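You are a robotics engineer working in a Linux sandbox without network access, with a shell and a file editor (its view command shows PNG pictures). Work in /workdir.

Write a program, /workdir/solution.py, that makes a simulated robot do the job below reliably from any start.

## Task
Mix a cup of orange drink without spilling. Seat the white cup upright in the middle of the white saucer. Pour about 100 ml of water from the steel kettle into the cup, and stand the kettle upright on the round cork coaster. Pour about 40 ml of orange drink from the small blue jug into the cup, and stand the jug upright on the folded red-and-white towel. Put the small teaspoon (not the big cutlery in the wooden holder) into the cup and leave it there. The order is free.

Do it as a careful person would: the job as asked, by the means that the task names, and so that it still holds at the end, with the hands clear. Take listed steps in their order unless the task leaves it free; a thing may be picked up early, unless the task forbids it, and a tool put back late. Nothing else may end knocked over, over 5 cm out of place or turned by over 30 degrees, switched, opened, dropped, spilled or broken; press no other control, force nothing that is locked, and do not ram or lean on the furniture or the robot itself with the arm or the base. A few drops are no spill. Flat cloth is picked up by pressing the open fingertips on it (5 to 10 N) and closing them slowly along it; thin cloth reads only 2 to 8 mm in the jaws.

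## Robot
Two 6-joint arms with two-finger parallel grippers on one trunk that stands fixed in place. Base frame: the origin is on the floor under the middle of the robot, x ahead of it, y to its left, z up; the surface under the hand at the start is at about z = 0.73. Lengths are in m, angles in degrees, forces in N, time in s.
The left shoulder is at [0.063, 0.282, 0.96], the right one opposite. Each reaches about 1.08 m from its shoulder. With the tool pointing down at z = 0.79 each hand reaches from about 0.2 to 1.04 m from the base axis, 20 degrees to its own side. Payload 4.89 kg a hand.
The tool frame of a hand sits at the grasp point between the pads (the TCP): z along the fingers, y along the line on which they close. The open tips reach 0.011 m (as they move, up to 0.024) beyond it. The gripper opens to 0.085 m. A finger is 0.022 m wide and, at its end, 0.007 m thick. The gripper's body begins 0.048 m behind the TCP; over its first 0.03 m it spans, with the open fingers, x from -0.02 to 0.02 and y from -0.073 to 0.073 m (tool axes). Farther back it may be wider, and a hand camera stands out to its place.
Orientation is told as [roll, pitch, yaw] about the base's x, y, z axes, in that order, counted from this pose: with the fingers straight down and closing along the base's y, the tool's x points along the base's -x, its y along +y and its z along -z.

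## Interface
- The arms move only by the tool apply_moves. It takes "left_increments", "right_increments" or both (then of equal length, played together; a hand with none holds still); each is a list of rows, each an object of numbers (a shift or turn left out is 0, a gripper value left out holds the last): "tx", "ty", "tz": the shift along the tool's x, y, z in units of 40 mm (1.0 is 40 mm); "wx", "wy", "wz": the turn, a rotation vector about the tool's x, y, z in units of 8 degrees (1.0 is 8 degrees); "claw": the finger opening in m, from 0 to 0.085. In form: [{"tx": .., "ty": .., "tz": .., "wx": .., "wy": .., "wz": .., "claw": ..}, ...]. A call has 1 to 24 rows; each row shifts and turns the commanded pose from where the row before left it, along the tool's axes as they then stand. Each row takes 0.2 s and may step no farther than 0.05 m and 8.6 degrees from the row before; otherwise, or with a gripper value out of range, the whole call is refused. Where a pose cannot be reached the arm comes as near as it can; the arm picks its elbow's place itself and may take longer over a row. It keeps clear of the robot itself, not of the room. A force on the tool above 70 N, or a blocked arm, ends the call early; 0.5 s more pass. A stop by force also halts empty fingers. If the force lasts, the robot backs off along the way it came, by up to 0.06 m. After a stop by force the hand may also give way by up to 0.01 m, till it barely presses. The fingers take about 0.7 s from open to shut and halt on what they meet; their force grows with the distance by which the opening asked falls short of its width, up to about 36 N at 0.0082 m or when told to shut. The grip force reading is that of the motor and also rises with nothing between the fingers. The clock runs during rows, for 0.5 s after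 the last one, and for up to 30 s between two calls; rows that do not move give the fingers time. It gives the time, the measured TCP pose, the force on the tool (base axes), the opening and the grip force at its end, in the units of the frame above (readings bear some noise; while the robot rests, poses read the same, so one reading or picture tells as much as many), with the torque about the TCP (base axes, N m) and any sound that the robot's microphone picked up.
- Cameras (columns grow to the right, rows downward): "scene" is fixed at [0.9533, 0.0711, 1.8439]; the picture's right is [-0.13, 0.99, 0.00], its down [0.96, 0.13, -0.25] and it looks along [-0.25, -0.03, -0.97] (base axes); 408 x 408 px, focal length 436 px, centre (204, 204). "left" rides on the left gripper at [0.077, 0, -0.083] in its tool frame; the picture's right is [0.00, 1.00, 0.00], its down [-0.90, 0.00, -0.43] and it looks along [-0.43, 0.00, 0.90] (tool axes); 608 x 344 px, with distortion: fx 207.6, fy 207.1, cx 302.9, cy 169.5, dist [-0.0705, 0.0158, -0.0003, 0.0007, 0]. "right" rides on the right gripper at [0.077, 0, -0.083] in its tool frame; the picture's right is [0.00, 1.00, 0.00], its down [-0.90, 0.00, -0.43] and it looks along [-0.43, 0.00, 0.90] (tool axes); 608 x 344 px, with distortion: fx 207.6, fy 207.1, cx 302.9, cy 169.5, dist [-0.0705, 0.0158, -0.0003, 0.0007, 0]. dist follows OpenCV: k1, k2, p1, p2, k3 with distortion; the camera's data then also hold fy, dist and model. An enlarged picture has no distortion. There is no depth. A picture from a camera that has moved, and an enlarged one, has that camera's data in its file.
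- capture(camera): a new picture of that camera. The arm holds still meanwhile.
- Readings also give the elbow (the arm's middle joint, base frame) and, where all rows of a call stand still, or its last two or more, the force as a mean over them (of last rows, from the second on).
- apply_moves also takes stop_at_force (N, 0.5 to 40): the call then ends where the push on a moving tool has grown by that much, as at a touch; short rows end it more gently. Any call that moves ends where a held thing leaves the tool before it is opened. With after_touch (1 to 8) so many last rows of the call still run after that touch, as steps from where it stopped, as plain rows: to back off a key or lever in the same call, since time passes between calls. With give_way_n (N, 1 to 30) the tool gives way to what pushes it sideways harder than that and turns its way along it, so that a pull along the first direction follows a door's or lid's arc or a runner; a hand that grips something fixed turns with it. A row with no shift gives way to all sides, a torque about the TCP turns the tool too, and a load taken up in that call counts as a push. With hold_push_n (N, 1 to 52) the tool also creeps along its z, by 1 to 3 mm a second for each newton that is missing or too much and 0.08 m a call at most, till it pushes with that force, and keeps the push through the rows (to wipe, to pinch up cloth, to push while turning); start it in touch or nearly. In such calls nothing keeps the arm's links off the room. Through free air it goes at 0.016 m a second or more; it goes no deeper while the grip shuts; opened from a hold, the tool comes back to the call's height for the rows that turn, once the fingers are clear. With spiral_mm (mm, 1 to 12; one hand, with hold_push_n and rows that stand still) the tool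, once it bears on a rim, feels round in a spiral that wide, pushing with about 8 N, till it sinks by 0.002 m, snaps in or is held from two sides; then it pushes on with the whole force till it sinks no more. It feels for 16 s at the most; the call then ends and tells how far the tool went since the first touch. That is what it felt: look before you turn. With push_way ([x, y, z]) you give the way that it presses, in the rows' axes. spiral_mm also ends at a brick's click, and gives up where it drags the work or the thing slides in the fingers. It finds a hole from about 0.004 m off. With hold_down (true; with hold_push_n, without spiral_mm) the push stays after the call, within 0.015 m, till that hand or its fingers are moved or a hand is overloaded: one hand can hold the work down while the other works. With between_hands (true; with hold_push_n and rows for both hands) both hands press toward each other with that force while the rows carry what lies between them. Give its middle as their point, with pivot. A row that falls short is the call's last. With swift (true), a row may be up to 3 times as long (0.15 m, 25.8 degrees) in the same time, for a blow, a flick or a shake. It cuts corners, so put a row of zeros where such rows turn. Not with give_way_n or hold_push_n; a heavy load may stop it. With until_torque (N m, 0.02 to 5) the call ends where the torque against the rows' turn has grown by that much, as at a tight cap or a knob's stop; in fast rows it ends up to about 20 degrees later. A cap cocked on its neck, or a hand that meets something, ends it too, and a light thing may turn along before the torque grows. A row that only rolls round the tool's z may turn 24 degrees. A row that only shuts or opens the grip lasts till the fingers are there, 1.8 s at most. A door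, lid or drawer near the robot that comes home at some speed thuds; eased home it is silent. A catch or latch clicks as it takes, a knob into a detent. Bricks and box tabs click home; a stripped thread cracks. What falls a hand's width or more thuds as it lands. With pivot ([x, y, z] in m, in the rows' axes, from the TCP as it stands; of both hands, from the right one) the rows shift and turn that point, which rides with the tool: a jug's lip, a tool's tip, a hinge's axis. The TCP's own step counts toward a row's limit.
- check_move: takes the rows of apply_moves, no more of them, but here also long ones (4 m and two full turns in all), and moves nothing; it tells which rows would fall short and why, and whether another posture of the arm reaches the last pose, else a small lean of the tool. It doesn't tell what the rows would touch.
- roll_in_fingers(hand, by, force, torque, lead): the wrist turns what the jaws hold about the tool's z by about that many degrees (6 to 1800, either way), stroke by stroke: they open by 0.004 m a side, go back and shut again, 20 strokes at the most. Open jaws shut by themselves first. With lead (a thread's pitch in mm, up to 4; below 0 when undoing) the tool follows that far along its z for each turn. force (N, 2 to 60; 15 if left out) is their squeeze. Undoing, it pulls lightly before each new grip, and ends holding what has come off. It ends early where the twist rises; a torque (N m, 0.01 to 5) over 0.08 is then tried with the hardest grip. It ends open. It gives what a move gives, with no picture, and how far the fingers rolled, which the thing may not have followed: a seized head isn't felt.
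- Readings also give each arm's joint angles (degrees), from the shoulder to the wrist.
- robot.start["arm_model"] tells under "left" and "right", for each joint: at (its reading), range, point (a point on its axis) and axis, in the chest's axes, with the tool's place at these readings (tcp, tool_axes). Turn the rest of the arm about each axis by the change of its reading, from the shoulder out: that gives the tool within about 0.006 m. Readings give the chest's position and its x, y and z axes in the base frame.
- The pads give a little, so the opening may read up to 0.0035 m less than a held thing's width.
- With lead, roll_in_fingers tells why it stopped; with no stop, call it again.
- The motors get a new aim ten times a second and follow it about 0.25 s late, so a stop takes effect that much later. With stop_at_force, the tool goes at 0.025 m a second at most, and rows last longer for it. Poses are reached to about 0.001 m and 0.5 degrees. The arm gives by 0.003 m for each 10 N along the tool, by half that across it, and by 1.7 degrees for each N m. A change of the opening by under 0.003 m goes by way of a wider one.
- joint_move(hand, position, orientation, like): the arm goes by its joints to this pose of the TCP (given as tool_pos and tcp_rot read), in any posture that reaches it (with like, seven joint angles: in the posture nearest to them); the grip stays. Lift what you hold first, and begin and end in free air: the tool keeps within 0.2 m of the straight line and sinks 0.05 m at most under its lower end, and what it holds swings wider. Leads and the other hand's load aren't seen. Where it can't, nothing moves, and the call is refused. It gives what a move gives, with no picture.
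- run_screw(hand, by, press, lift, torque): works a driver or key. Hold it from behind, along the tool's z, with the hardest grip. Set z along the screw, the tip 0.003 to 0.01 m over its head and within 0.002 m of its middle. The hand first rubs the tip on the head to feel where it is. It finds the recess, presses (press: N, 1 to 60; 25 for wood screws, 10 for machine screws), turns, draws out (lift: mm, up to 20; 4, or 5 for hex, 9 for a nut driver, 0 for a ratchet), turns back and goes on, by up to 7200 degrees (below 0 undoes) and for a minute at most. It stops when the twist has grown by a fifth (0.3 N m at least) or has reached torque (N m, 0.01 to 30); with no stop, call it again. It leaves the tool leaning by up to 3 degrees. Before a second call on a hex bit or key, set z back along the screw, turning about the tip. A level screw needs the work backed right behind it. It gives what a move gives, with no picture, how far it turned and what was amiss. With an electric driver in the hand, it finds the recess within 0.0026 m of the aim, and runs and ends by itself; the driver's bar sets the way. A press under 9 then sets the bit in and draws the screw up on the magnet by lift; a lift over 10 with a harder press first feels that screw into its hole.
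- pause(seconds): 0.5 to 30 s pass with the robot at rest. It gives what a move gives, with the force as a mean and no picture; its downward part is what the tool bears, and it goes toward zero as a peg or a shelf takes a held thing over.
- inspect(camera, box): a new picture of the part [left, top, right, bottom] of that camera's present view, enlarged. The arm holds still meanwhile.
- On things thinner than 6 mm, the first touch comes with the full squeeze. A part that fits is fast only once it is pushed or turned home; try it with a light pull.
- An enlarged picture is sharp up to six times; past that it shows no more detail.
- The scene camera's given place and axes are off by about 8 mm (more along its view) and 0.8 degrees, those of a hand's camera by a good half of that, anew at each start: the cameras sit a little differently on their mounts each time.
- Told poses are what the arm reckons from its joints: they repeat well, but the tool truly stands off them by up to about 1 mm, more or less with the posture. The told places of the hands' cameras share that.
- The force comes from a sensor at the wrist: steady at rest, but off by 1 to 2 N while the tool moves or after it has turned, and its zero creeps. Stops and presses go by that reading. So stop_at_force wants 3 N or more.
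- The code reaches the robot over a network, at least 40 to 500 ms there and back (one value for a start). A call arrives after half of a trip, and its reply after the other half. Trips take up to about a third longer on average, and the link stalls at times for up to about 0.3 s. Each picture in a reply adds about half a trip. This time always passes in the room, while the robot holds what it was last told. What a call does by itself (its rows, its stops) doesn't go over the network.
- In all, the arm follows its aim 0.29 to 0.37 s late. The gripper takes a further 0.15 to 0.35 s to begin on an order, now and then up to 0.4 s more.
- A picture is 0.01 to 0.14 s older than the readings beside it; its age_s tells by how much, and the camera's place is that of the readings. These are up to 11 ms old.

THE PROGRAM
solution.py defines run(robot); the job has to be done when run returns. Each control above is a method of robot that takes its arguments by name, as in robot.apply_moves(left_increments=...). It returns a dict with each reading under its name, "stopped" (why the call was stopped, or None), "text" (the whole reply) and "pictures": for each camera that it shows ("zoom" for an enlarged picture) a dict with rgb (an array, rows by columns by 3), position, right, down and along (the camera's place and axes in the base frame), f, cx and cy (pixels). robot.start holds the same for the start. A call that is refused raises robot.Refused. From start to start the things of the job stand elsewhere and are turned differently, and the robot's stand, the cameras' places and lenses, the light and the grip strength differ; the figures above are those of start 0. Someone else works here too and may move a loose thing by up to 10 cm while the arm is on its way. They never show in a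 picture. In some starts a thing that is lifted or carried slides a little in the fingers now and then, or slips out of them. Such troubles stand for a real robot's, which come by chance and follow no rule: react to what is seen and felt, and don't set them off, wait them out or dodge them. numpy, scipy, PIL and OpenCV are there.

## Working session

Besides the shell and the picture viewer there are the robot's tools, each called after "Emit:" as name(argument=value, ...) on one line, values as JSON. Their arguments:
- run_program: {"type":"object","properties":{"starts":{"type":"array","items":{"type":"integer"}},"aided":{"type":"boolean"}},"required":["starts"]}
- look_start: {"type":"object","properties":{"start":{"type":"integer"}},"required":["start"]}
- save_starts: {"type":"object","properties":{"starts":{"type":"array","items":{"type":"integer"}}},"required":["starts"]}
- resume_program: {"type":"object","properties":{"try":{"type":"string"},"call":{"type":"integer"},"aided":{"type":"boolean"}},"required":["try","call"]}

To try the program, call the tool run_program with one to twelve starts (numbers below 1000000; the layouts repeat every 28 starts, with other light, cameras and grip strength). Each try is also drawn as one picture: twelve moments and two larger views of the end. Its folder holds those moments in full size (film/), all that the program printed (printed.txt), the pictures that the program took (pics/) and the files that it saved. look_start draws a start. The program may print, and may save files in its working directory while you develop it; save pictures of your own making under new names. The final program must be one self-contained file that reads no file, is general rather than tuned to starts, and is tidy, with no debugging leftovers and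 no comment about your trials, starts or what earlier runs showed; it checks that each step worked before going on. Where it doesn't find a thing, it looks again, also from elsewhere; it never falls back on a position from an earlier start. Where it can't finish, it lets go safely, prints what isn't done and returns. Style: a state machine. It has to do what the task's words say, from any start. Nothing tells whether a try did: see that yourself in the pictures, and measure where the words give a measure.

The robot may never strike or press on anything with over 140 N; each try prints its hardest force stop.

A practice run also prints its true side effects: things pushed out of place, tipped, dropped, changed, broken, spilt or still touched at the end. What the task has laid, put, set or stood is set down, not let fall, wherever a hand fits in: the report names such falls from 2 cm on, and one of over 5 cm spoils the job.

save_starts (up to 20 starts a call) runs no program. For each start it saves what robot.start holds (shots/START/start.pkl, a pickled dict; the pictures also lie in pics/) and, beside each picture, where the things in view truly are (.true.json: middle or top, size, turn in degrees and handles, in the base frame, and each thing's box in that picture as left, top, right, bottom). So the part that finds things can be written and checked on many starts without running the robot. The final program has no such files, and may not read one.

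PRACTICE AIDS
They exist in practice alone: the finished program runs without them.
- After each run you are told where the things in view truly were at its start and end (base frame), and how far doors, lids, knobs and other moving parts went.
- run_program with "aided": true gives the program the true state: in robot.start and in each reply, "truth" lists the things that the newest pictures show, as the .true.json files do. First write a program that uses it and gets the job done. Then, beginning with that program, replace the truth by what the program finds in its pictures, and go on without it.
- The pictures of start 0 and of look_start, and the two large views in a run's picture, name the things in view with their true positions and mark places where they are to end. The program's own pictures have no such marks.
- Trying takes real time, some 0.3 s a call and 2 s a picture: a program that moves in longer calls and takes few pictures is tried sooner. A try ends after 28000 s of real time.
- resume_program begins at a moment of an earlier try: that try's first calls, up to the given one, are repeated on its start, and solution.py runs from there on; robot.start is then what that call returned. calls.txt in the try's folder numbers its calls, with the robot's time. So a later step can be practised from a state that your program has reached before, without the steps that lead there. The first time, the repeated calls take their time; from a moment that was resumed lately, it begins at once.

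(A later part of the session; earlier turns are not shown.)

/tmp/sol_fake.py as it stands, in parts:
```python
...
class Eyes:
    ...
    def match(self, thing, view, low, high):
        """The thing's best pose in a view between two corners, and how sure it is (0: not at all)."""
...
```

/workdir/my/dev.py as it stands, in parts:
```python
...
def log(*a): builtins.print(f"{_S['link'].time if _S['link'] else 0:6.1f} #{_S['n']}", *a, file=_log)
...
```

Emit:
run_program(starts=[0,1,2,4,5,6,10,12,15,22], aided=true)

```text
start 0: the program ran to its end; ended at 805 s after 307 calls; force stops 0; side effects: none; picture: runs/017_start0/film.png
truly, at the start (base frame, m): cup middle [0.624, 0.223, 0.762], turned -161.0 degrees; saucer top [0.855, 0.222, 0.735], turned -155.0 degrees; electric kettle middle [0.956, -0.115, 0.831], turned -12.0 degrees; coaster middle [0.726, -0.056, 0.733], turned 135.0 degrees; milk jug middle [0.557, -0.002, 0.78], turned 82.0 degrees; folded tea towel middle [0.576, -0.248, 0.738], turned 176.0 degrees; teaspoon middle [0.541, 0.371, 0.737], turned 123.0 degrees; silver sachet middle [0.787, 0.398, 0.733]; kettle lid middle [0.921, -0.107, 0.924], turned to -0.0 degrees (shut 0.0, open 82.0)
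truly, at the end (base frame, m): cup middle [0.844, 0.216, 0.767], turned -165.0 degrees; saucer top [0.855, 0.222, 0.735], turned -155.0 degrees; electric kettle middle [0.75, -0.085, 0.837], turned -46.0 degrees; coaster middle [0.726, -0.055, 0.733], turned 135.0 degrees; milk jug middle [0.586, -0.239, 0.797], turned 48.0 degrees; folded tea towel middle [0.576, -0.248, 0.738], turned 176.0 degrees; teaspoon middle [0.875, 0.198, 0.789], turned 120.0 degrees
truly, parts that move: kettle lid turns from 0 (shut) to 82 (open) degrees: -0 at the start, -0 to -0 on the way, -0 at the end; kettle switch turns from 0 (shut) to 14 (open) degrees: -0 at the start, -0 to -0 on the way, 0 at the end
The cup holds 39 ml of drink.
pour_water: no pinch can turn the kettle
pour_water: no pinch can turn the kettle
The cup holds 96 ml of water.

start 1: the program ran to its end; ended at 231 s after 117 calls; force stops 0; side effects: none; picture: runs/017_start1/film.png
truly, at the start (base frame, m): cup middle [0.552, 0.265, 0.762], turned -90.0 degrees; saucer top [0.726, 0.245, 0.735], turned -144.0 degrees; electric kettle middle [0.891, -0.002, 0.831], turned 14.0 degrees; coaster middle [0.664, -0.213, 0.733], turned -160.0 degrees; milk jug middle [0.576, 0.005, 0.78], turned 140.0 degrees; folded tea towel middle [0.466, -0.207, 0.738], turned -91.0 degrees; teaspoon middle [0.466, 0.114, 0.737], turned -90.0 degrees; kettle lid middle [0.857, -0.011, 0.924], turned to -0.0 degrees (shut 0.0, open 82.0); kettle switch middle [0.946, 0.012, 0.929], turned to -0.0 degrees (shut 0.0, open 14.0); saucer middle [0.726, 0.245, 0.741], turned -144.0 degrees
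truly, at the end (base frame, m): cup middle [0.728, 0.229, 0.767], turned -89.0 degrees; saucer top [0.726, 0.245, 0.735], turned -144.0 degrees; electric kettle middle [0.891, -0.002, 0.831], turned 14.0 degrees; coaster middle [0.664, -0.213, 0.733], turned -160.0 degrees; milk jug middle [0.456, -0.216, 0.797], turned -167.0 degrees; folded tea towel middle [0.466, -0.207, 0.738], turned -91.0 degrees; teaspoon middle [0.466, 0.114, 0.737], turned -90.0 degrees
truly, parts that move: kettle lid turns from 0 (shut) to 82 (open) degrees: -0 at the start, -0 to -0 on the way, -0 at the end; kettle switch turns from 0 (shut) to 14 (open) degrees: -0 at the start, -0 to -0 on the way, -0 at the end
The cup holds 39 ml of drink.
park_jug: the left arm did not get through: it fell short
recover: the left arm did not get through: it fell short
recover: the left arm did not get through: it fell short
recover: the left arm did not get through: it fell short
recover: the left arm did not get through: it fell short
recover: the left arm did not get through: it fell short
Not done: stand the jug on the towel
Not done: pour the water
Not done: stand the kettle on the coaster
Not done: put the teaspoon into the cup

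start 2: the program ran to its end; ended at 867 s after 312 calls; force stops 0; side effects: none; picture: runs/017_start2/film.png
truly, at the start (base frame, m): cup middle [0.557, 0.265, 0.762], turned -90.0 degrees; saucer top [0.704, 0.263, 0.735], turned 85.0 degrees; electric kettle middle [0.953, -0.007, 0.831], turned 161.0 degrees; coaster middle [0.729, -0.247, 0.733], turned -39.0 degrees; milk jug middle [0.681, 0.093, 0.78], turned -46.0 degrees; folded tea towel middle [0.502, -0.216, 0.738], turned 74.0 degrees; teaspoon middle [0.471, 0.412, 0.737], turned -150.0 degrees; saucer middle [0.704, 0.263, 0.741], turned 85.0 degrees; kettle switch middle [0.899, 0.011, 0.929], turned to -0.0 degrees (shut 0.0, open 14.0); silver sachet middle [0.787, 0.398, 0.733]; kettle lid middle [0.986, -0.019, 0.924], turned to -0.0 degrees (shut 0.0, open 82.0)
truly, at the end (base frame, m): cup middle [0.706, 0.246, 0.767], turned -87.0 degrees; saucer top [0.704, 0.263, 0.735], turned 85.0 degrees; electric kettle middle [0.73, -0.211, 0.837], turned 88.0 degrees; coaster middle [0.729, -0.248, 0.733], turned -39.0 degrees; milk jug middle [0.498, -0.229, 0.797], turned -106.0 degrees; folded tea towel middle [0.502, -0.216, 0.738], turned 74.0 degrees; teaspoon middle [0.733, 0.274, 0.79], turned -150.0 degrees
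truly, parts that move: kettle switch turns from 0 (shut) to 14 (open) degrees: -0 at the start, -0 to -0 on the way, 0 at the end; kettle lid turns from 0 (shut) to 82 (open) degrees: -0 at the start, -0 to -0 on the way, -0 at the end
The cup holds 38 ml of drink.
park_jug: the towel is not where it was
The cup holds 101 ml of water.

start 4: the program crashed; ended at 1212 s after 371 calls; force stops 0; side effects: milk jug tipped; spilled 117 ml or g; milk jug was dropped, not set down; something was spilt; picture: runs/017_start4/film.png
truly, at the start (base frame, m): cup middle [0.612, 0.289, 0.762], turned -175.0 degrees; saucer top [0.788, 0.178, 0.735], turned 113.0 degrees; electric kettle middle [0.975, -0.144, 0.831], turned 91.0 degrees; coaster middle [0.752, -0.157, 0.733], turned 83.0 degrees; milk jug middle [0.474, -0.006, 0.78], turned -152.0 degrees; folded tea towel middle [0.545, -0.305, 0.738], turned -127.0 degrees; teaspoon middle [0.456, 0.354, 0.737], turned 61.0 degrees; silver sachet middle [0.787, 0.348, 0.733]; saucer middle [0.788, 0.178, 0.741], turned 113.0 degrees
truly, at the end (base frame, m): cup middle [0.774, 0.177, 0.767], turned -174.0 degrees; saucer top [0.788, 0.178, 0.735], turned 113.0 degrees; electric kettle middle [0.975, -0.144, 0.831], turned 91.0 degrees; coaster middle [0.752, -0.157, 0.733], turned 83.0 degrees; milk jug middle [0.513, -0.045, 0.759], turned 152.0 degrees; folded tea towel middle [0.545, -0.305, 0.738], turned -127.0 degrees; teaspoon middle [0.456, 0.354, 0.737], turned 61.0 degrees; kettle lid middle [0.976, -0.179, 0.924], turned to -0.0 degrees (shut 0.0, open 82.0)
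truly, parts that move: kettle lid turns from 0 (shut) to 82 (open) degrees: -0 at the start, -0 to -0 on the way, -0 at the end; kettle switch turns from 0 (shut) to 14 (open) degrees: -0 at the start, -0 to -0 on the way, -0 at the end
pour_drink: the jug slipped out of the left hand
pour_drink: the jug is not where it was
pour_drink: the jug is not where it was
pour_drink: the jug is not where it was
pour_drink: the jug is not where it was
park_jug: the jug is not where it was
park_jug: the jug is not where it was
park_jug: the jug is not where it was
park_jug: the jug is not where it was
park_jug: the jug is not where it was
Traceback (most recent call last):
  File "solution.py", line 1752, in run
    Job(robot).run()
    ~~~~~~~~~~~~~~^^
  File "solution.py", line 1522, in run
    state = state()
  File "solution.py", line 1719, in g
    r = f(self, *a, **k)
  File "solution.py", line 1625, in park_kettle
    self.stand(self.kettle)
    ~~~~~~~~~~^^^^^^^^^^^^^
  File "solution.py", line 1658, in stand
    if self.stands(thing):
       ~~~~~~~~~~~^^^^^^^
  File "solution.py", line 1646, in stands
    self.eyes.spot(thing.support, self.eyes.locate(thing))
                                  ~~~~~~~~~~~~~~~~^^^^^^^
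  File "solution.py", line 1100, in locate
    view = self.look(arm, thing.place + Z * thing.level * 0.7, 0.12 + 0.4 * thing.level,
  File "solution.py", line 1036, in look
    self.room.travel(arm, pose)
    ~~~~~~~~~~~~~~~~^^^^^^^^^^^
  File "solution.py", line 969, in travel
    arm.follow(arm.frames(angles)[4])
    ~~~~~~~~~~^^^^^^^^^^^^^^^^^^^^^^^
  File "solution.py", line 802, in follow
    stopped = self.send(self.rows_through(poses), **({"stop_at_force": touch} if touch else {}))
  File "solution.py", line 759, in send
    stopped = self.link.call("apply_moves", **{f"{self.side}_increments": rows}, **options)["stopped"]
              ~~~~~~~~~~~~~~^^^^^^^^^^^^^^^^^^^^^^^^^^^^^^^^^^^^^^^^^^^^^^^^^^^^^^^^^^^^^^^
  File "solution.py", line 1708, in call
    if _time.time() - _S['t0'] > _S.get('limit', 3300): raise RuntimeError('real time limit')
                                                        ^^^^^^^^^^^^^^^^^^^^^^^^^^^^^^^^^^^^^
RuntimeError: real time limit

start 5: the program crashed; ended at 451 s after 255 calls; force stops 0; side effects: kettle tipped; spilled 553 ml or g; kettle was dropped, not set down; something was spilt; picture: runs/017_start5/film.png
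truly, at the start (base frame, m): cup middle [0.569, 0.165, 0.762], turned -90.0 degrees; saucer top [0.727, 0.157, 0.735], turned 87.0 degrees; electric kettle middle [0.914, -0.149, 0.831], turned 110.0 degrees; coaster middle [0.668, -0.121, 0.733], turned 117.0 degrees; milk jug middle [0.568, 0.028, 0.78], turned 24.0 degrees; folded tea towel middle [0.575, -0.34, 0.738], turned 70.0 degrees; teaspoon middle [0.496, 0.265, 0.737], turned 180.0 degrees; kettle switch middle [0.894, -0.096, 0.929], turned to -0.0 degrees (shut 0.0, open 14.0); kettle lid middle [0.925, -0.182, 0.924], turned to -0.0 degrees (shut 0.0, open 82.0); saucer middle [0.727, 0.157, 0.741], turned 87.0 degrees; silver sachet middle [0.787, 0.298, 0.733]
truly, at the end (base frame, m): cup middle [0.73, 0.142, 0.767], turned -88.0 degrees; saucer top [0.727, 0.157, 0.735], turned 87.0 degrees; electric kettle middle [0.329, 0.695, 0.095], turned 39.0 degrees; coaster middle [0.668, -0.121, 0.733], turned 117.0 degrees; milk jug middle [0.554, -0.341, 0.797], turned -179.0 degrees; folded tea towel middle [0.575, -0.34, 0.738], turned 70.0 degrees; teaspoon middle [0.496, 0.265, 0.737], turned 180.0 degrees
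truly, parts that move: kettle switch turns from 0 (shut) to 14 (open) degrees: -0 at the start, -0 to -0 on the way, -0 at the end; kettle lid turns from 0 (shut) to 82 (open) degrees: -0 at the start, -0 to -0 on the way, -0 at the end
The cup holds 41 ml of drink.
The cup holds 106 ml of water.
park_kettle: joint_move was refused: the controller broke the call off; the robot may have moved
recover: the right arm did not get through: it fell short
Traceback (most recent call last):
  File "solution.py", line 1752, in run
    Job(robot).run()
    ~~~~~~~~~~~~~~^^
  File "solution.py", line 1522, in run
    state = state()
  File "solution.py", line 1719, in g
    r = f(self, *a, **k)
  File "solution.py", line 1536, in survey
    missing = self.eyes.survey([thing for thing in self.room.things if thing not in covered])
  File "solution.py", line 1719, in g
    r = f(self, *a, **k)
  File "solution.py", line 1064, in survey
    views.append(self.look(self.arms[side], np.array(target), 0.25, 0.55, steep, above=14))
                 ~~~~~~~~~^^^^^^^^^^^^^^^^^^^^^^^^^^^^^^^^^^^^^^^^^^^^^^^^^^^^^^^^^^^^^^^^
  File "solution.py", line 1036, in look
    self.room.travel(arm, pose)
    ~~~~~~~~~~~~~~~~^^^^^^^^^^^
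  File "solution.py", line 969, in travel
    arm.follow(arm.frames(angles)[4])
    ~~~~~~~~~~^^^^^^^^^^^^^^^^^^^^^^^
  File "solution.py", line 802, in follow
    stopped = self.send(self.rows_through(poses), **({"stop_at_force": touch} if touch else {}))
  File "solution.py", line 759, in send
    stopped = self.link.call("apply_moves", **{f"{self.side}_increments": rows}, **options)["stopped"]
              ~~~~~~~~~~~~~~^^^^^^^^^^^^^^^^^^^^^^^^^^^^^^^^^^^^^^^^^^^^^^^^^^^^^^^^^^^^^^^
  File "solution.py", line 1708, in call
    if _time.time() - _S['t0'] > _S.get('limit', 3300): raise RuntimeError('real time limit')
                                                        ^^^^^^^^^^^^^^^^^^^^^^^^^^^^^^^^^^^^^
RuntimeError: real time limit

start 6: the program ran to its end; ended at 592 s after 254 calls; force stops 0; side effects: none; picture: runs/017_start6/film.png
truly, at the start (base frame, m): cup middle [0.579, 0.268, 0.762], turned -60.0 degrees; saucer top [0.821, 0.214, 0.735], turned -84.0 degrees; electric kettle middle [0.904, -0.077, 0.831], turned -79.0 degrees; coaster middle [0.699, -0.234, 0.733], turned 14.0 degrees; milk jug middle [0.69, -0.009, 0.78], turned -25.0 degrees; folded tea towel middle [0.432, -0.224, 0.738], turned 113.0 degrees; teaspoon middle [0.414, 0.015, 0.737], turned -145.0 degrees; kettle switch middle [0.914, -0.133, 0.929], turned to -0.0 degrees (shut 0.0, open 14.0); kettle lid middle [0.897, -0.042, 0.924], turned to -0.0 degrees (shut 0.0, open 82.0); car leaflet middle [0.759, -0.502, 0.729], its own corners [[0.896, -0.383, 0.729], [0.601, -0.412, 0.729], [0.622, -0.621, 0.729], [0.917, -0.592, 0.73]], 100% lying open; silver sachet middle [0.737, 0.398, 0.733]
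truly, at the end (base frame, m): cup middle [0.835, 0.206, 0.767], turned -27.0 degrees; saucer top [0.821, 0.214, 0.735], turned -84.0 degrees; electric kettle middle [0.702, -0.264, 0.837], turned -88.0 degrees; coaster middle [0.699, -0.233, 0.733], turned 14.0 degrees; milk jug middle [0.435, -0.204, 0.797], turned 84.0 degrees; folded tea towel middle [0.432, -0.224, 0.738], turned 113.0 degrees; teaspoon middle [0.845, 0.228, 0.789], turned -145.0 degrees; kettle switch middle [0.704, -0.32, 0.935], turned to 0.0 degrees (shut 0.0, open 14.0)
truly, parts that move: kettle switch turns from 0 (shut) to 14 (open) degrees: -0 at the start, -0 to -0 on the way, 0 at the end; kettle lid turns from 0 (shut) to 82 (open) degrees: -0 at the start, -0 to -0 on the way, -0 at the end
The cup holds 37 ml of drink.
The cup holds 96 ml of water.

start 10: the program ran to its end; ended at 1462 s after 408 calls; force stops 0; side effects: saucer was pushed out of place; picture: runs/017_start10/film.png
truly, at the start (base frame, m): cup middle [0.669, 0.336, 0.762], turned -102.0 degrees; saucer top [0.801, 0.036, 0.735], turned -134.0 degrees; electric kettle middle [1.016, -0.109, 0.831], turned 89.0 degrees; coaster middle [0.736, -0.179, 0.733], turned 70.0 degrees; milk jug middle [0.604, -0.028, 0.78], turned -131.0 degrees; folded tea towel middle [0.466, -0.321, 0.738], turned 80.0 degrees; teaspoon middle [0.649, 0.158, 0.737], turned 73.0 degrees; silver sachet middle [0.787, 0.348, 0.733]
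truly, at the end (base frame, m): cup middle [0.672, 0.343, 0.762], turned -103.0 degrees; saucer top [1.027, 0.021, 0.735], turned -131.0 degrees; electric kettle middle [1.019, -0.109, 0.831], turned 88.0 degrees; coaster middle [0.736, -0.179, 0.733], turned 70.0 degrees; milk jug middle [0.454, -0.333, 0.797], turned -131.0 degrees; folded tea towel middle [0.466, -0.321, 0.738], turned 80.0 degrees; teaspoon middle [0.649, 0.158, 0.737], turned 73.0 degrees
truly, parts that move: kettle lid turns from 0 (shut) to 82 (open) degrees: -0 at the start, -0 to -0 on the way, -0 at the end; kettle switch turns from 0 (shut) to 14 (open) degrees: -0 at the start, -0 to -0 on the way, 0 at the end
seat_cup: the saucer is not where it was
seat_cup: no hold reaches the cup
seat_cup: no hold reaches the cup
seat_cup: no hold reaches the cup
seat_cup: no hold reaches the cup
park_jug: the towel is not where it was
park_jug: the towel is not where it was
park_kettle: no pinch can turn the kettle
park_kettle: no pinch can turn the kettle
park_kettle: no pinch can turn the kettle
park_kettle: no pinch can turn the kettle
park_kettle: no pinch can turn the kettle
Not done: seat the cup on the saucer
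Not done: pour the orange drink
Not done: pour the water
Not done: stand the kettle on the coaster
Not done: put the teaspoon into the cup

start 12: the program ran to its end; ended at 1273 s after 394 calls; force stops 0; side effects: none; picture: runs/017_start12/film.png
truly, at the start (base frame, m): cup middle [0.629, 0.233, 0.762], turned -54.0 degrees; saucer top [0.815, 0.147, 0.735], turned -22.0 degrees; electric kettle middle [0.968, -0.195, 0.831], turned -15.0 degrees; coaster middle [0.742, -0.158, 0.733], turned -83.0 degrees; milk jug middle [0.627, 0.064, 0.78], turned -110.0 degrees; folded tea towel middle [0.503, -0.328, 0.738], turned 63.0 degrees; teaspoon middle [0.464, -0.081, 0.737], turned -62.0 degrees; silver sachet middle [0.787, 0.348, 0.733]; kettle lid middle [0.934, -0.185, 0.924], turned to -0.0 degrees (shut 0.0, open 82.0); saucer middle [0.815, 0.147, 0.741], turned -22.0 degrees
truly, at the end (base frame, m): cup middle [0.824, 0.136, 0.767], turned -50.0 degrees; saucer top [0.815, 0.147, 0.735], turned -22.0 degrees; electric kettle middle [0.968, -0.195, 0.831], turned -15.0 degrees; coaster middle [0.742, -0.158, 0.733], turned -83.0 degrees; milk jug middle [0.518, -0.323, 0.797], turned 27.0 degrees; folded tea towel middle [0.503, -0.328, 0.738], turned 63.0 degrees; teaspoon middle [0.806, 0.177, 0.791], turned -77.0 degrees
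truly, parts that move: kettle lid turns from 0 (shut) to 82 (open) degrees: -0 at the start, -0 to -0 on the way, -0 at the end; kettle switch turns from 0 (shut) to 14 (open) degrees: -0 at the start, -0 to -0 on the way, -0 at the end
The cup holds 37 ml of drink.
pour_water: no pinch can turn the kettle
pour_water: no pinch can turn the kettle
pour_water: no pinch can turn the kettle
pour_water: no pinch can turn the kettle
pour_water: no pinch can turn the kettle
park_kettle: no pinch can turn the kettle
park_kettle: no pinch can turn the kettle
park_kettle: no pinch can turn the kettle
park_kettle: no pinch can turn the kettle
park_kettle: no pinch can turn the kettle
Not done: pour the water
Not done: stand the kettle on the coaster

start 15: the program crashed; ended at 1289 s after 415 calls; force stops 0; side effects: none; picture: runs/017_start15/film.png
truly, at the start (base frame, m): cup middle [0.603, 0.215, 0.762], turned -90.0 degrees; saucer top [0.765, 0.204, 0.735], turned -110.0 degrees; electric kettle middle [0.975, -0.108, 0.831], turned -23.0 degrees; coaster middle [0.691, -0.268, 0.733], turned -89.0 degrees; milk jug middle [0.593, 0.032, 0.78], turned -72.0 degrees; folded tea towel middle [0.516, -0.311, 0.738], turned -155.0 degrees; teaspoon middle [0.459, 0.275, 0.737], turned 90.0 degrees; saucer middle [0.765, 0.204, 0.741], turned -110.0 degrees; silver sachet middle [0.837, 0.348, 0.733]; kettle lid middle [0.942, -0.095, 0.924], turned to -0.0 degrees (shut 0.0, open 82.0)
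truly, at the end (base frame, m): cup middle [0.768, 0.189, 0.767], turned -89.0 degrees; saucer top [0.765, 0.204, 0.735], turned -110.0 degrees; electric kettle middle [0.971, -0.109, 0.831], turned -17.0 degrees; coaster middle [0.691, -0.268, 0.733], turned -89.0 degrees; milk jug middle [0.5, -0.326, 0.797], turned -146.0 degrees; folded tea towel middle [0.516, -0.311, 0.738], turned -155.0 degrees; teaspoon middle [0.459, 0.275, 0.737], turned 90.0 degrees
truly, parts that move: kettle lid turns from 0 (shut) to 82 (open) degrees: -0 at the start, -0 to -0 on the way, -0 at the end; kettle switch turns from 0 (shut) to 14 (open) degrees: -0 at the start, -0 to -0 on the way, 0 at the end
The cup holds 36 ml of drink.
park_jug: the towel is not where it was
park_jug: the towel is not where it was
park_jug: the towel is not where it was
park_jug: the towel is not where it was
pour_water: the fingers missed the kettle
pour_water: the fingers missed the kettle
pour_water: the fingers missed the kettle
pour_water: the fingers missed the kettle
Traceback (most recent call last):
  File "solution.py", line 1752, in run
    Job(robot).run()
    ~~~~~~~~~~~~~~^^
  File "solution.py", line 1522, in run
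    state = state()
  File "solution.py", line 1719, in g
    r = f(self, *a, **k)
  File "solution.py", line 1536, in survey
    missing = self.eyes.survey([thing for thing in self.room.things if thing not in covered])
  File "solution.py", line 1719, in g
    r = f(self, *a, **k)
  File "solution.py", line 1064, in survey
    views.append(self.look(self.arms[side], np.array(target), 0.25, 0.55, steep, above=14))
                 ~~~~~~~~~^^^^^^^^^^^^^^^^^^^^^^^^^^^^^^^^^^^^^^^^^^^^^^^^^^^^^^^^^^^^^^^^
  File "solution.py", line 1037, in look
    return self.snap(arm, target, half)
           ~~~~~~~~~^^^^^^^^^^^^^^^^^^^
  File "solution.py", line 1725, in snap
    v = _snap(self, arm, target, half)
  File "solution.py", line 1021, in snap
    picture = self.link.call("inspect", camera=arm.side, box=box)["pictures"]["zoom"]
              ~~~~~~~~~~~~~~^^^^^^^^^^^^^^^^^^^^^^^^^^^^^^^^^^^^^
  File "solution.py", line 1708, in call
    if _time.time() - _S['t0'] > _S.get('limit', 3300): raise RuntimeError('real time limit')
                                                        ^^^^^^^^^^^^^^^^^^^^^^^^^^^^^^^^^^^^^
RuntimeError: real time limit

start 22: the program ran to its end; ended at 252 s after 116 calls; force stops 0; side effects: milk jug tipped; spilled 85 ml or g; something was spilt; picture: runs/017_start22/film.png
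truly, at the start (base frame, m): cup middle [0.571, 0.101, 0.762], turned 147.0 degrees; saucer top [0.761, 0.147, 0.735], turned -19.0 degrees; electric kettle middle [0.898, -0.18, 0.831], turned -95.0 degrees; coaster middle [0.694, -0.117, 0.733], turned -126.0 degrees; milk jug middle [0.38, -0.016, 0.78], turned -33.0 degrees; folded tea towel middle [0.501, -0.313, 0.738], turned 52.0 degrees; teaspoon middle [0.472, 0.237, 0.737], turned -11.0 degrees; kettle switch middle [0.893, -0.237, 0.929], turned to -0.0 degrees (shut 0.0, open 14.0); kettle lid middle [0.901, -0.146, 0.924], turned to -0.0 degrees (shut 0.0, open 82.0); silver sachet middle [0.737, 0.298, 0.733]; saucer middle [0.761, 0.147, 0.741], turned -19.0 degrees; car leaflet middle [0.759, -0.602, 0.729], its own corners [[0.896, -0.483, 0.729], [0.601, -0.512, 0.729], [0.622, -0.721, 0.729], [0.917, -0.692, 0.73]], 100% lying open
truly, at the end (base frame, m): cup middle [0.746, 0.154, 0.767], turned 150.0 degrees; saucer top [0.761, 0.147, 0.735], turned -19.0 degrees; electric kettle middle [0.898, -0.18, 0.831], turned -95.0 degrees; coaster middle [0.694, -0.117, 0.733], turned -126.0 degrees; milk jug middle [0.922, 0.035, 0.759], turned -104.0 degrees; folded tea towel middle [0.501, -0.313, 0.738], turned 52.0 degrees; teaspoon middle [0.472, 0.237, 0.737], turned -11.0 degrees; saucer middle [0.761, 0.147, 0.741], turned -19.0 degrees; wooden cutlery holder middle [0.989, 0.122, 0.776], turned -92.0 degrees; matt spoon middle [0.998, 0.11, 0.805], turned -36.0 degrees; matt fork middle [1.005, 0.108, 0.806], turned -51.0 degrees; matt spoon middle [1.001, 0.116, 0.802], turned -41.0 degrees; kettle lid middle [0.901, -0.146, 0.924], turned to -0.0 degrees (shut 0.0, open 82.0); silver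 sachet middle [0.737, 0.298, 0.733]; kettle switch middle [0.893, -0.237, 0.929], turned to -0.0 degrees (shut 0.0, open 14.0)
truly, parts that move: kettle switch turns from 0 (shut) to 14 (open) degrees: -0 at the start, -0 to -0 on the way, -0 at the end; kettle lid turns from 0 (shut) to 82 (open) degrees: -0 at the start, -0 to -0 on the way, -0 at the end
The cup holds 36 ml of drink.
park_jug: no way back for the jug
recover: no way back for the jug
recover: no way back for the jug
recover: no way back for the jug
recover: no way back for the jug
recover: no way back for the jug
Not done: stand the jug on the towel
Not done: pour the water
Not done: stand the kettle on the coaster
Not done: put the teaspoon into the cup
```

```bash
cd /workdir; cat > my/lg.sh <<'E'
# usage: lg.sh run from to  (call numbers)
awk -v a=$2 -v b=$3 '{ if (match($0,/#[0-9]+/)) n=substr($0,RSTART+1,RLENGTH-1)+0; if (n>=a && n<=b) print }' runs/$1/log.txt | sed 's/the force on the tool changed by as much as was asked.*\[\[/touch [[/' | cut -c1-${4:-170}
E
echo == 4; bash my/lg.sh 017_start4 55 90; echo == 5; bash my/lg.sh 017_start5 150 260 | grep -v "tip\|gauge" | tail -22; echo == 22; bash my/lg.sh 017_start22 105 120; echo == 1;  bash my/lg.sh 017_start1 100 112; tail -8 runs/017_start1/calls.txt | cut -c1-300
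```

```text
== 4
 164.5 #56 STOP stopped in row 17 (left hand): touch [[0.2, 0.0, -1.7], [-3.5, -3.8, 1.0]]
 164.5 #56 lower touch True dz [0.201 0.048 0.646] F[ 0.2  0.  -1.7] w0.0061 cup [0.788 0.18  0.736] y-175 t0.2 err[-1  1  0] dy-0.6 true_t0.0
 181.3 #62 spot True 0.74 rim0.91 cup [0.789 0.178 0.735] y-175 t0.0 err[ 0 -1  0] dy-0.7 true_t0.0
 181.3 #62 spot True 0.56 0.99 saucer [0.788 0.178 0.73 ] y0 t0.0 err[ 0  0 -6]
 181.3 #62 pour_drink ======== real 469
 185.7 #64 spot True 0.86 0.85 jug [0.49  0.003 0.73 ] y-151 t0.0 err[-1  0  0] dy0.8 true_t0.0
 198.9 #67 glance True 0.65 jug [0.49  0.004 0.73 ] y-151 t0.0 err[-1  1  0] dy0.8 true_t0.0
 206.1 #69 take left w0.0699 F[-0.1  0.8  2. ] z[-0.305 -0.    -0.952] jug [0.49  0.004 0.73 ] y-151 t0.0 err[-1 -1  0] dy0.8 true_t0.0
 216.2 #71 find_rim rim0.96 cup [0.788 0.181 0.735] y-175 t0.0 err[-1  3  0] dy-0.7 true_t0.0
 219.7 #72 STOP stopped in row 12 (left hand): the held thing left the tool; the commanded pose is now the measured one [[0.0, 0.6, -1.2], [-3.1, -2.8, 2.7]]
 219.7 #72 PRINT pour_drink: the jug slipped out of the left hand
 219.7 #72 recover ======== real 571
 234.7 #76 survey ======== real 644
== 5
    missing = self.eyes.survey([thing for thing in self.room.things if thing not in covered])
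  File "solution.py", line 1719, in g
    r = f(self, *a, **k)
  File "solution.py", line 1064, in survey
    views.append(self.look(self.arms[side], np.array(target), 0.25, 0.55, steep, above=14))
                 ~~~~~~~~~^^^^^^^^^^^^^^^^^^^^^^^^^^^^^^^^^^^^^^^^^^^^^^^^^^^^^^^^^^^^^^^^
  File "solution.py", line 1036, in look
    self.room.travel(arm, pose)
    ~~~~~~~~~~~~~~~~^^^^^^^^^^^
  File "solution.py", line 969, in travel
    arm.follow(arm.frames(angles)[4])
    ~~~~~~~~~~^^^^^^^^^^^^^^^^^^^^^^^
  File "solution.py", line 802, in follow
    stopped = self.send(self.rows_through(poses), **({"stop_at_force": touch} if touch else {}))
  File "solution.py", line 759, in send
    stopped = self.link.call("apply_moves", **{f"{self.side}_increments": rows}, **options)["stopped"]
              ~~~~~~~~~~~~~~^^^^^^^^^^^^^^^^^^^^^^^^^^^^^^^^^^^^^^^^^^^^^^^^^^^^^^^^^^^^^^^
  File "solution.py", line 1708, in call
    if _time.time() - _S['t0'] > _S.get('limit', 3300): raise RuntimeError('real time limit')
                                                        ^^^^^^^^^^^^^^^^^^^^^^^^^^^^^^^^^^^^^
RuntimeError: real time limit

== 22
 236.5 #106 track True 0.84 jug [0.837 0.059 0.8  ] y-48 t33.0 err[ 0 -1  0] dy0.8 true_t31.0 w0.0699
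 239.5 #108 track True 0.74 jug [0.839 0.055 0.78 ] y-48 t16.6 err[ 0 -2  1] dy0.7 true_t16.0 w0.0699
 239.5 #108 PRINT The cup holds 36 ml of drink.
 239.5 #108 park_jug ======== real 883
 239.5 #108 PRINT park_jug: no way back for the jug
 239.5 #108 recover ======== real 885
 242.0 #109 PRINT recover: no way back for the jug
 242.0 #109 recover ======== real 890
 243.0 #110 PRINT recover: no way back for the jug
 243.0 #110 recover ======== real 892
 244.1 #111 PRINT recover: no way back for the jug
 244.1 #111 recover ======== real 894
 245.2 #112 PRINT recover: no way back for the jug
 245.2 #112 recover ======== real 897
 246.2 #113 PRINT recover: no way back for the jug
 246.2 #113 give_up ======== real 899
 252.1 #116 PRINT Not done: stand the jug on the towel
 252.1 #116 PRINT Not done: pour the water
 252.1 #116 PRINT Not done: stand the kettle on the coaster
 252.1 #116 PRINT Not done: put the teaspoon into the cup
== 1
 201.0 #101 track True 0.88 jug [0.61  0.219 0.782] y-168 t18.2 err[ 0 -1  0] dy-0.5 true_t18.0 w0.07
 201.0 #101 PRINT The cup holds 39 ml of drink.
 201.0 #101 park_jug ======== real 780
 214.7 #105 spot True 0.48 0.48 towel [ 0.464 -0.213  0.73 ] y-1 t0.0 err[-2 -6  0]
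 216.1 #107 track True 0.68 jug [ 0.459 -0.217  0.775] y-167 t6.4 err[ 2 -1 -4] dy-0.3 true_t0.0 w0.07
 221.7 #109 STOP stopped in row 15 (left hand): touch [[1.4, -0.1, -2.7], [-0.3, -0.9, -0.8]]
 221.7 #109 lower touch True dz [-0.114  0.422  3.56 ] F[ 1.4 -0.1 -2.7] w0.07 jug [ 0.467 -0.215  0.75 ] y-168 t0.3 err[-8 -4  9] dy-0.8 true_t6.0
 227.1 #112 PRINT park_jug: the left arm did not get through: it fell short
 227.1 #112 recover ======== real 853
110 223.0 s apply_moves
111 226.2 s apply_moves
112 227.1 s apply_moves
113 228.0 s apply_moves
114 228.9 s apply_moves
115 229.7 s apply_moves
116 230.6 s apply_moves
117 231.4 s apply_moves
```

```bash
cd /workdir; cut -c1-250 /tmp/a.txt
```

```text
0: cpu 11 sim 465 pics 117 | cup l; jug l y82 -3,-0,-10; az-132 eye42/44/0.34; kettle r y-12 5,2,-8; kettle r y-57 0,10,0; az108 eye57/36/0.39; teaspoon l
1: cpu 28 sim 479 pics 117 | cup l; jug l y140 -3,-0,-10; az12 eye-87/43/0.29; kettle l y14 5,-2,-8; kettle l y44 0,-10,0; az-84 eye-51/36/0.39; teaspoon l
2: cpu 120 sim 455 pics 117 | cup l; jug l y-46 -0,-0,-10; jug l y-106 -3,-0,-10; az-24 eye-66/29/0.49; kettle r y161 0,-10,0; az0 eye60/36/0.39; teaspoon l
3: cpu 34 sim 568 pics 141 | cup l; jug l y43 -3,-0,-10; az-168 eye93/43/0.29; kettle r y-69 0,10,0; az132 eye48/36/0.39; !! add_spoon: no pinch can turn the teaspoon x5 FAIL
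4: cpu 16 sim 445 pics 115 | cup l; jug l y-152 -3,-0,-10; az-168 eye93/43/0.29; kettle r y91 0,-10,0; az0 eye60/28/0.36; teaspoon l
5: cpu 28 sim 426 pics 115 | cup l; jug l y24 -3,-0,-10; az0 eye-90/44/0.34; kettle r y110 0,-10,0; az0 eye60/36/0.39; teaspoon l
6: cpu 98 sim 461 pics 117 | cup l; jug r y-25 -0,-0,-10; jug l y35 -3,-0,-10; az-96 eye6/44/0.40; kettle r y-79 0,10,0; az96 eye54/36/0.39; teaspoon l
7: cpu 19 sim 442 pics 115 | cup l; jug l y138 -3,-0,-10; az-180 eye90/43/0.29; kettle r y95 0,-10,0; az-12 eye72/43/0.29; teaspoon l
8: cpu 18 sim 430 pics 115 | cup l; jug l y59 -3,-0,-10; az-60 eye-90/44/0.34; kettle r y88 0,-10,0; az0 eye60/35/0.33; teaspoon l
9: cpu 34 sim 456 pics 115 | cup l; jug r y-83 -0,-0,-10; jug l y-113 -3,-0,-10; az-96 eye6/44/0.40; kettle r y-101 0,10,0; az96 eye54/36/0.39; NOPOST; teaspoon l
10: cpu 39 sim 453 pics 117 | cup l; jug r y-131 -3,-0,-10; az120 eye-45/44/0.34; kettle r y89 2,-6,-8; kettle r y119 0,-10,0; az-12 eye87/36/0.39; teaspoon l
11: cpu 31 sim 536 pics 110 | cup l; jug l y1 -3,-0,-10; az-132 eye42/44/0.34; !! pour_water: no pinch can turn the kettle x5; !! park_kettle: no pinch can turn the kettle x5; teaspoon l FAIL
12: cpu 37 sim 475 pics 117 | cup l; jug l y-110 -3,-0,-10; az-156 eye81/43/0.29; kettle r y-15 5,2,-8; kettle r y-60 0,10,0; az84 eye51/36/0.39; teaspoon r
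13: cpu 10 sim 433 pics 113 | cup r; jug l y167 -3,-0,-10; az-132 eye42/44/0.34; kettle r y-95 0,10,0; az84 eye51/36/0.39; NOPOST; teaspoon l
14: cpu 14 sim 436 pics 115 | cup l; jug l y-93 -3,-0,-10; az-60 eye-45/29/0.49; kettle r y125 0,-10,0; az-12 eye72/28/0.36; teaspoon l
15: cpu 25 sim 452 pics 117 | cup l; jug l y-72 -3,-0,-10; az12 eye-87/43/0.29; kettle r y-23 5,4,-8; kettle r y-68 0,10,0; az84 eye51/36/0.39; teaspoon l
16: cpu 11 sim 444 pics 115 | cup l; jug l y-98 -3,-0,-10; az-120 eye30/44/0.40; kettle r y-103 0,10,0; az84 eye51/36/0.39; teaspoon l
17: cpu 25 sim 458 pics 115 | cup l; jug l y-58 -3,-0,-10; az-156 eye66/44/0.40; kettle r y97 0,-10,0; az0 eye60/28/0.36; teaspoon l
18: cpu 25 sim 532 pics 121 | cup l; jug l y-146 -3,-0,-10; az-132 eye42/44/0.34; kettle l y-94 2,6,-8; kettle l y-154 0,10,0; az36 eye-126/44/0.40; kettle l y-154 2,4,-9; kettle r y-109 0,10,0; teaspoon l
19: cpu 44 sim 541 pics 110 | cup l; jug l y19 -3,-0,-10; az-168 eye93/44/0.34; !! pour_water: no pinch can turn the kettle x5; !! park_kettle: no pinch can turn the kettle x5; teaspoon l FAIL
20: cpu 49 sim 544 pics 123 | cup l; jug l y-1 -0,-0,-10; jug l y14 -3,-0,-10; az-168 eye78/44/0.40; kettle l y-174 0,0,-10; kettle l y-144 0,10,0; az36 eye-126/44/0.40; kettle l y-144 0,2,-10; kettle r y-99 0,10,0; teaspoon l
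21: cpu 16 sim 449 pics 115 | cup l; jug r y-176 -3,-0,-10; az-48 eye108/43/0.29; NOPOST; kettle r y-12 3,0,-10; kettle r y-42 0,10,0; az84 eye51/36/0.39; teaspoon l
22: cpu 4 sim 200 pics 51 | cup l; jug r y-33 -3,-0,-10; az132 eye-72/43/0.29; !! park_jug: no way back for the jug x1; !! recover: no way back for the jug x5 FAIL
23: cpu 11 sim 421 pics 113 | cup l; jug r y151 -3,-0,-10; az132 eye-57/44/0.34; NOPOST; kettle r y-80 0,10,0; az84 eye51/36/0.39; teaspoon l
24: cpu 17 sim 459 pics 115 | cup l; jug l y25 -3,-0,-10; az-132 eye42/44/0.34; kettle r y-173 -3,0,-9; kettle r y-113 0,10,0; az84 eye51/36/0.39; NOPOST; teaspoon l
25: cpu 54 sim 453 pics 115 | cup l; jug r y-83 -3,-0,-10; az-180 eye-90/43/0.29; NOPOST; kettle r y-40 5,4,-8; kettle r y-70 0,10,0; az144 eye51/36/0.39; teaspoon l
26: cpu 25 sim 468 pics 117 | cup l; jug l y-95 -3,-0,-10; az-168 eye78/44/0.34; kettle r y132 0,-2,-10; kettle r y147 0,-10,0; az-12 eye72/28/0.36; teaspoon l
27: cpu 27 sim 348 pics 105 | cup l; jug l y39 -3,-0,-10; az0 eye-90/44/0.34; kettle r y-75 0,10,0; az132 eye48/36/0.39; !! park_kettle: no way back for the kettle x1; !! recover: no way back for the kettle x5 FAIL
```

```bash
cd /workdir; bash my/lg.sh 017_start5 150 245 190 | grep -v "tip\|^  " | tail -62 | grep -v "gauge 3[0-9]\.\|track.*t[45][0-9]\.[0-9] err"
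```

```text
 345.6 #153 track True 0.78 kettle [0.49  0.136 0.798] y172 t32.7 err[-4 -9  0] dy-2.3 true_t33.9 w0.0431
 349.6 #155 track True 0.84 kettle [0.531 0.156 0.816] y-180 t33.7 err[-3 -7  0] dy-1.6 true_t35.2 w0.0431
 352.6 #158 find_rim rim0.95 cup [0.728 0.155 0.735] y-90 t0.0 err[-1 -2  0] dy-2.2 true_t0.0
 352.6 #158 dose az 0 eye [0.142 0.251 0.386]
 380.2 #189 track True 0.76 kettle [0.509 0.158 0.828] y180 t60.0 err[-1 -6  0] dy-1.0 true_t60.3 w0.0269
 382.2 #192 track True 0.71 kettle [0.508 0.157 0.829] y179 t61.6 err[-2 -8 -2] dy-1.1 true_t61.5 w0.0269
 383.9 #195 track True 0.73 kettle [0.51  0.158 0.829] y179 t62.4 err[-1 -7 -2] dy-0.9 true_t62.5 w0.0272
 385.5 #198 track True 0.74 kettle [0.508 0.158 0.832] y179 t63.5 err[-2 -7 -2] dy-1.0 true_t63.6 w0.0272
 387.1 #201 track True 0.73 kettle [0.51  0.157 0.83 ] y180 t63.8 err[-2 -8 -1] dy-1.0 true_t64.0 w0.0272
 388.8 #204 track True 0.69 kettle [0.51  0.157 0.831] y-180 t64.0 err[-2 -7 -2] dy-0.9 true_t64.0 w0.0272
 390.4 #207 track True 0.71 kettle [0.508 0.154 0.834] y-180 t65.3 err[-2 -7 -1] dy-0.9 true_t65.1 w0.0272
 392.1 #210 track True 0.75 kettle [0.508 0.159 0.837] y-180 t66.9 err[ 0 -2  0] dy-0.8 true_t66.3 w0.0272
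 394.0 #213 track True 0.76 kettle [0.51  0.153 0.835] y-179 t67.3 err[ 0 -2  0] dy-0.5 true_t66.8 w0.0272
 394.0 #214 gauge 40.1 ml rim0.92
 395.8 #216 track True 0.73 kettle [0.511 0.15  0.829] y-177 t66.9 err[-1 -2 -1] dy-0.8 true_t66.0 w0.0272
 395.8 #217 gauge 55.4 ml rim0.92
 397.6 #219 track True 0.74 kettle [0.507 0.145 0.834] y-177 t67.6 err[-2 -3  0] dy-1.0 true_t66.6 w0.0272
 397.6 #220 gauge 62.6 ml rim0.91
 399.3 #222 track True 0.73 kettle [0.509 0.146 0.834] y-178 t68.0 err[ 0 -2  1] dy-0.5 true_t67.7 w0.0277
 399.3 #223 gauge 71.7 ml rim0.91
 401.0 #225 track True 0.77 kettle [0.509 0.145 0.834] y-178 t68.8 err[ 0 -2  0] dy-0.5 true_t68.2 w0.0277
 401.0 #226 gauge 96.2 ml rim0.90
 402.4 #228 track True 0.74 kettle [0.506 0.146 0.834] y-178 t69.2 err[ 0 -3  1] dy-0.6 true_t68.8 w0.0277
 402.4 #229 gauge 107.4 ml rim0.92
 404.1 #231 track True 0.76 kettle [0.507 0.146 0.835] y-178 t69.7 err[ 0 -3  0] dy-0.5 true_t69.4 w0.0277
 404.1 #232 gauge 118.9 ml rim0.90
 405.5 #234 track True 0.76 kettle [0.509 0.148 0.834] y-178 t69.6 err[-1 -2  0] dy-0.6 true_t68.9 w0.0277
 405.5 #235 gauge 139.3 ml rim0.92
 410.2 #238 gauge 147.6 ml rim0.94
 416.9 #242 track True 0.77 kettle [0.514 0.147 0.822] y178 t37.5 err[-2 -7  2] dy-1.5 true_t39.6 w0.0308
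 420.2 #244 track True 0.83 kettle [0.518 0.139 0.817] y176 t24.1 err[ -8 -16  -1] dy-3.6 true_t26.3 w0.0344
 420.2 #244 PRINT The cup holds 106 ml of water.
 420.2 #244 park_kettle ======== real 2190
```

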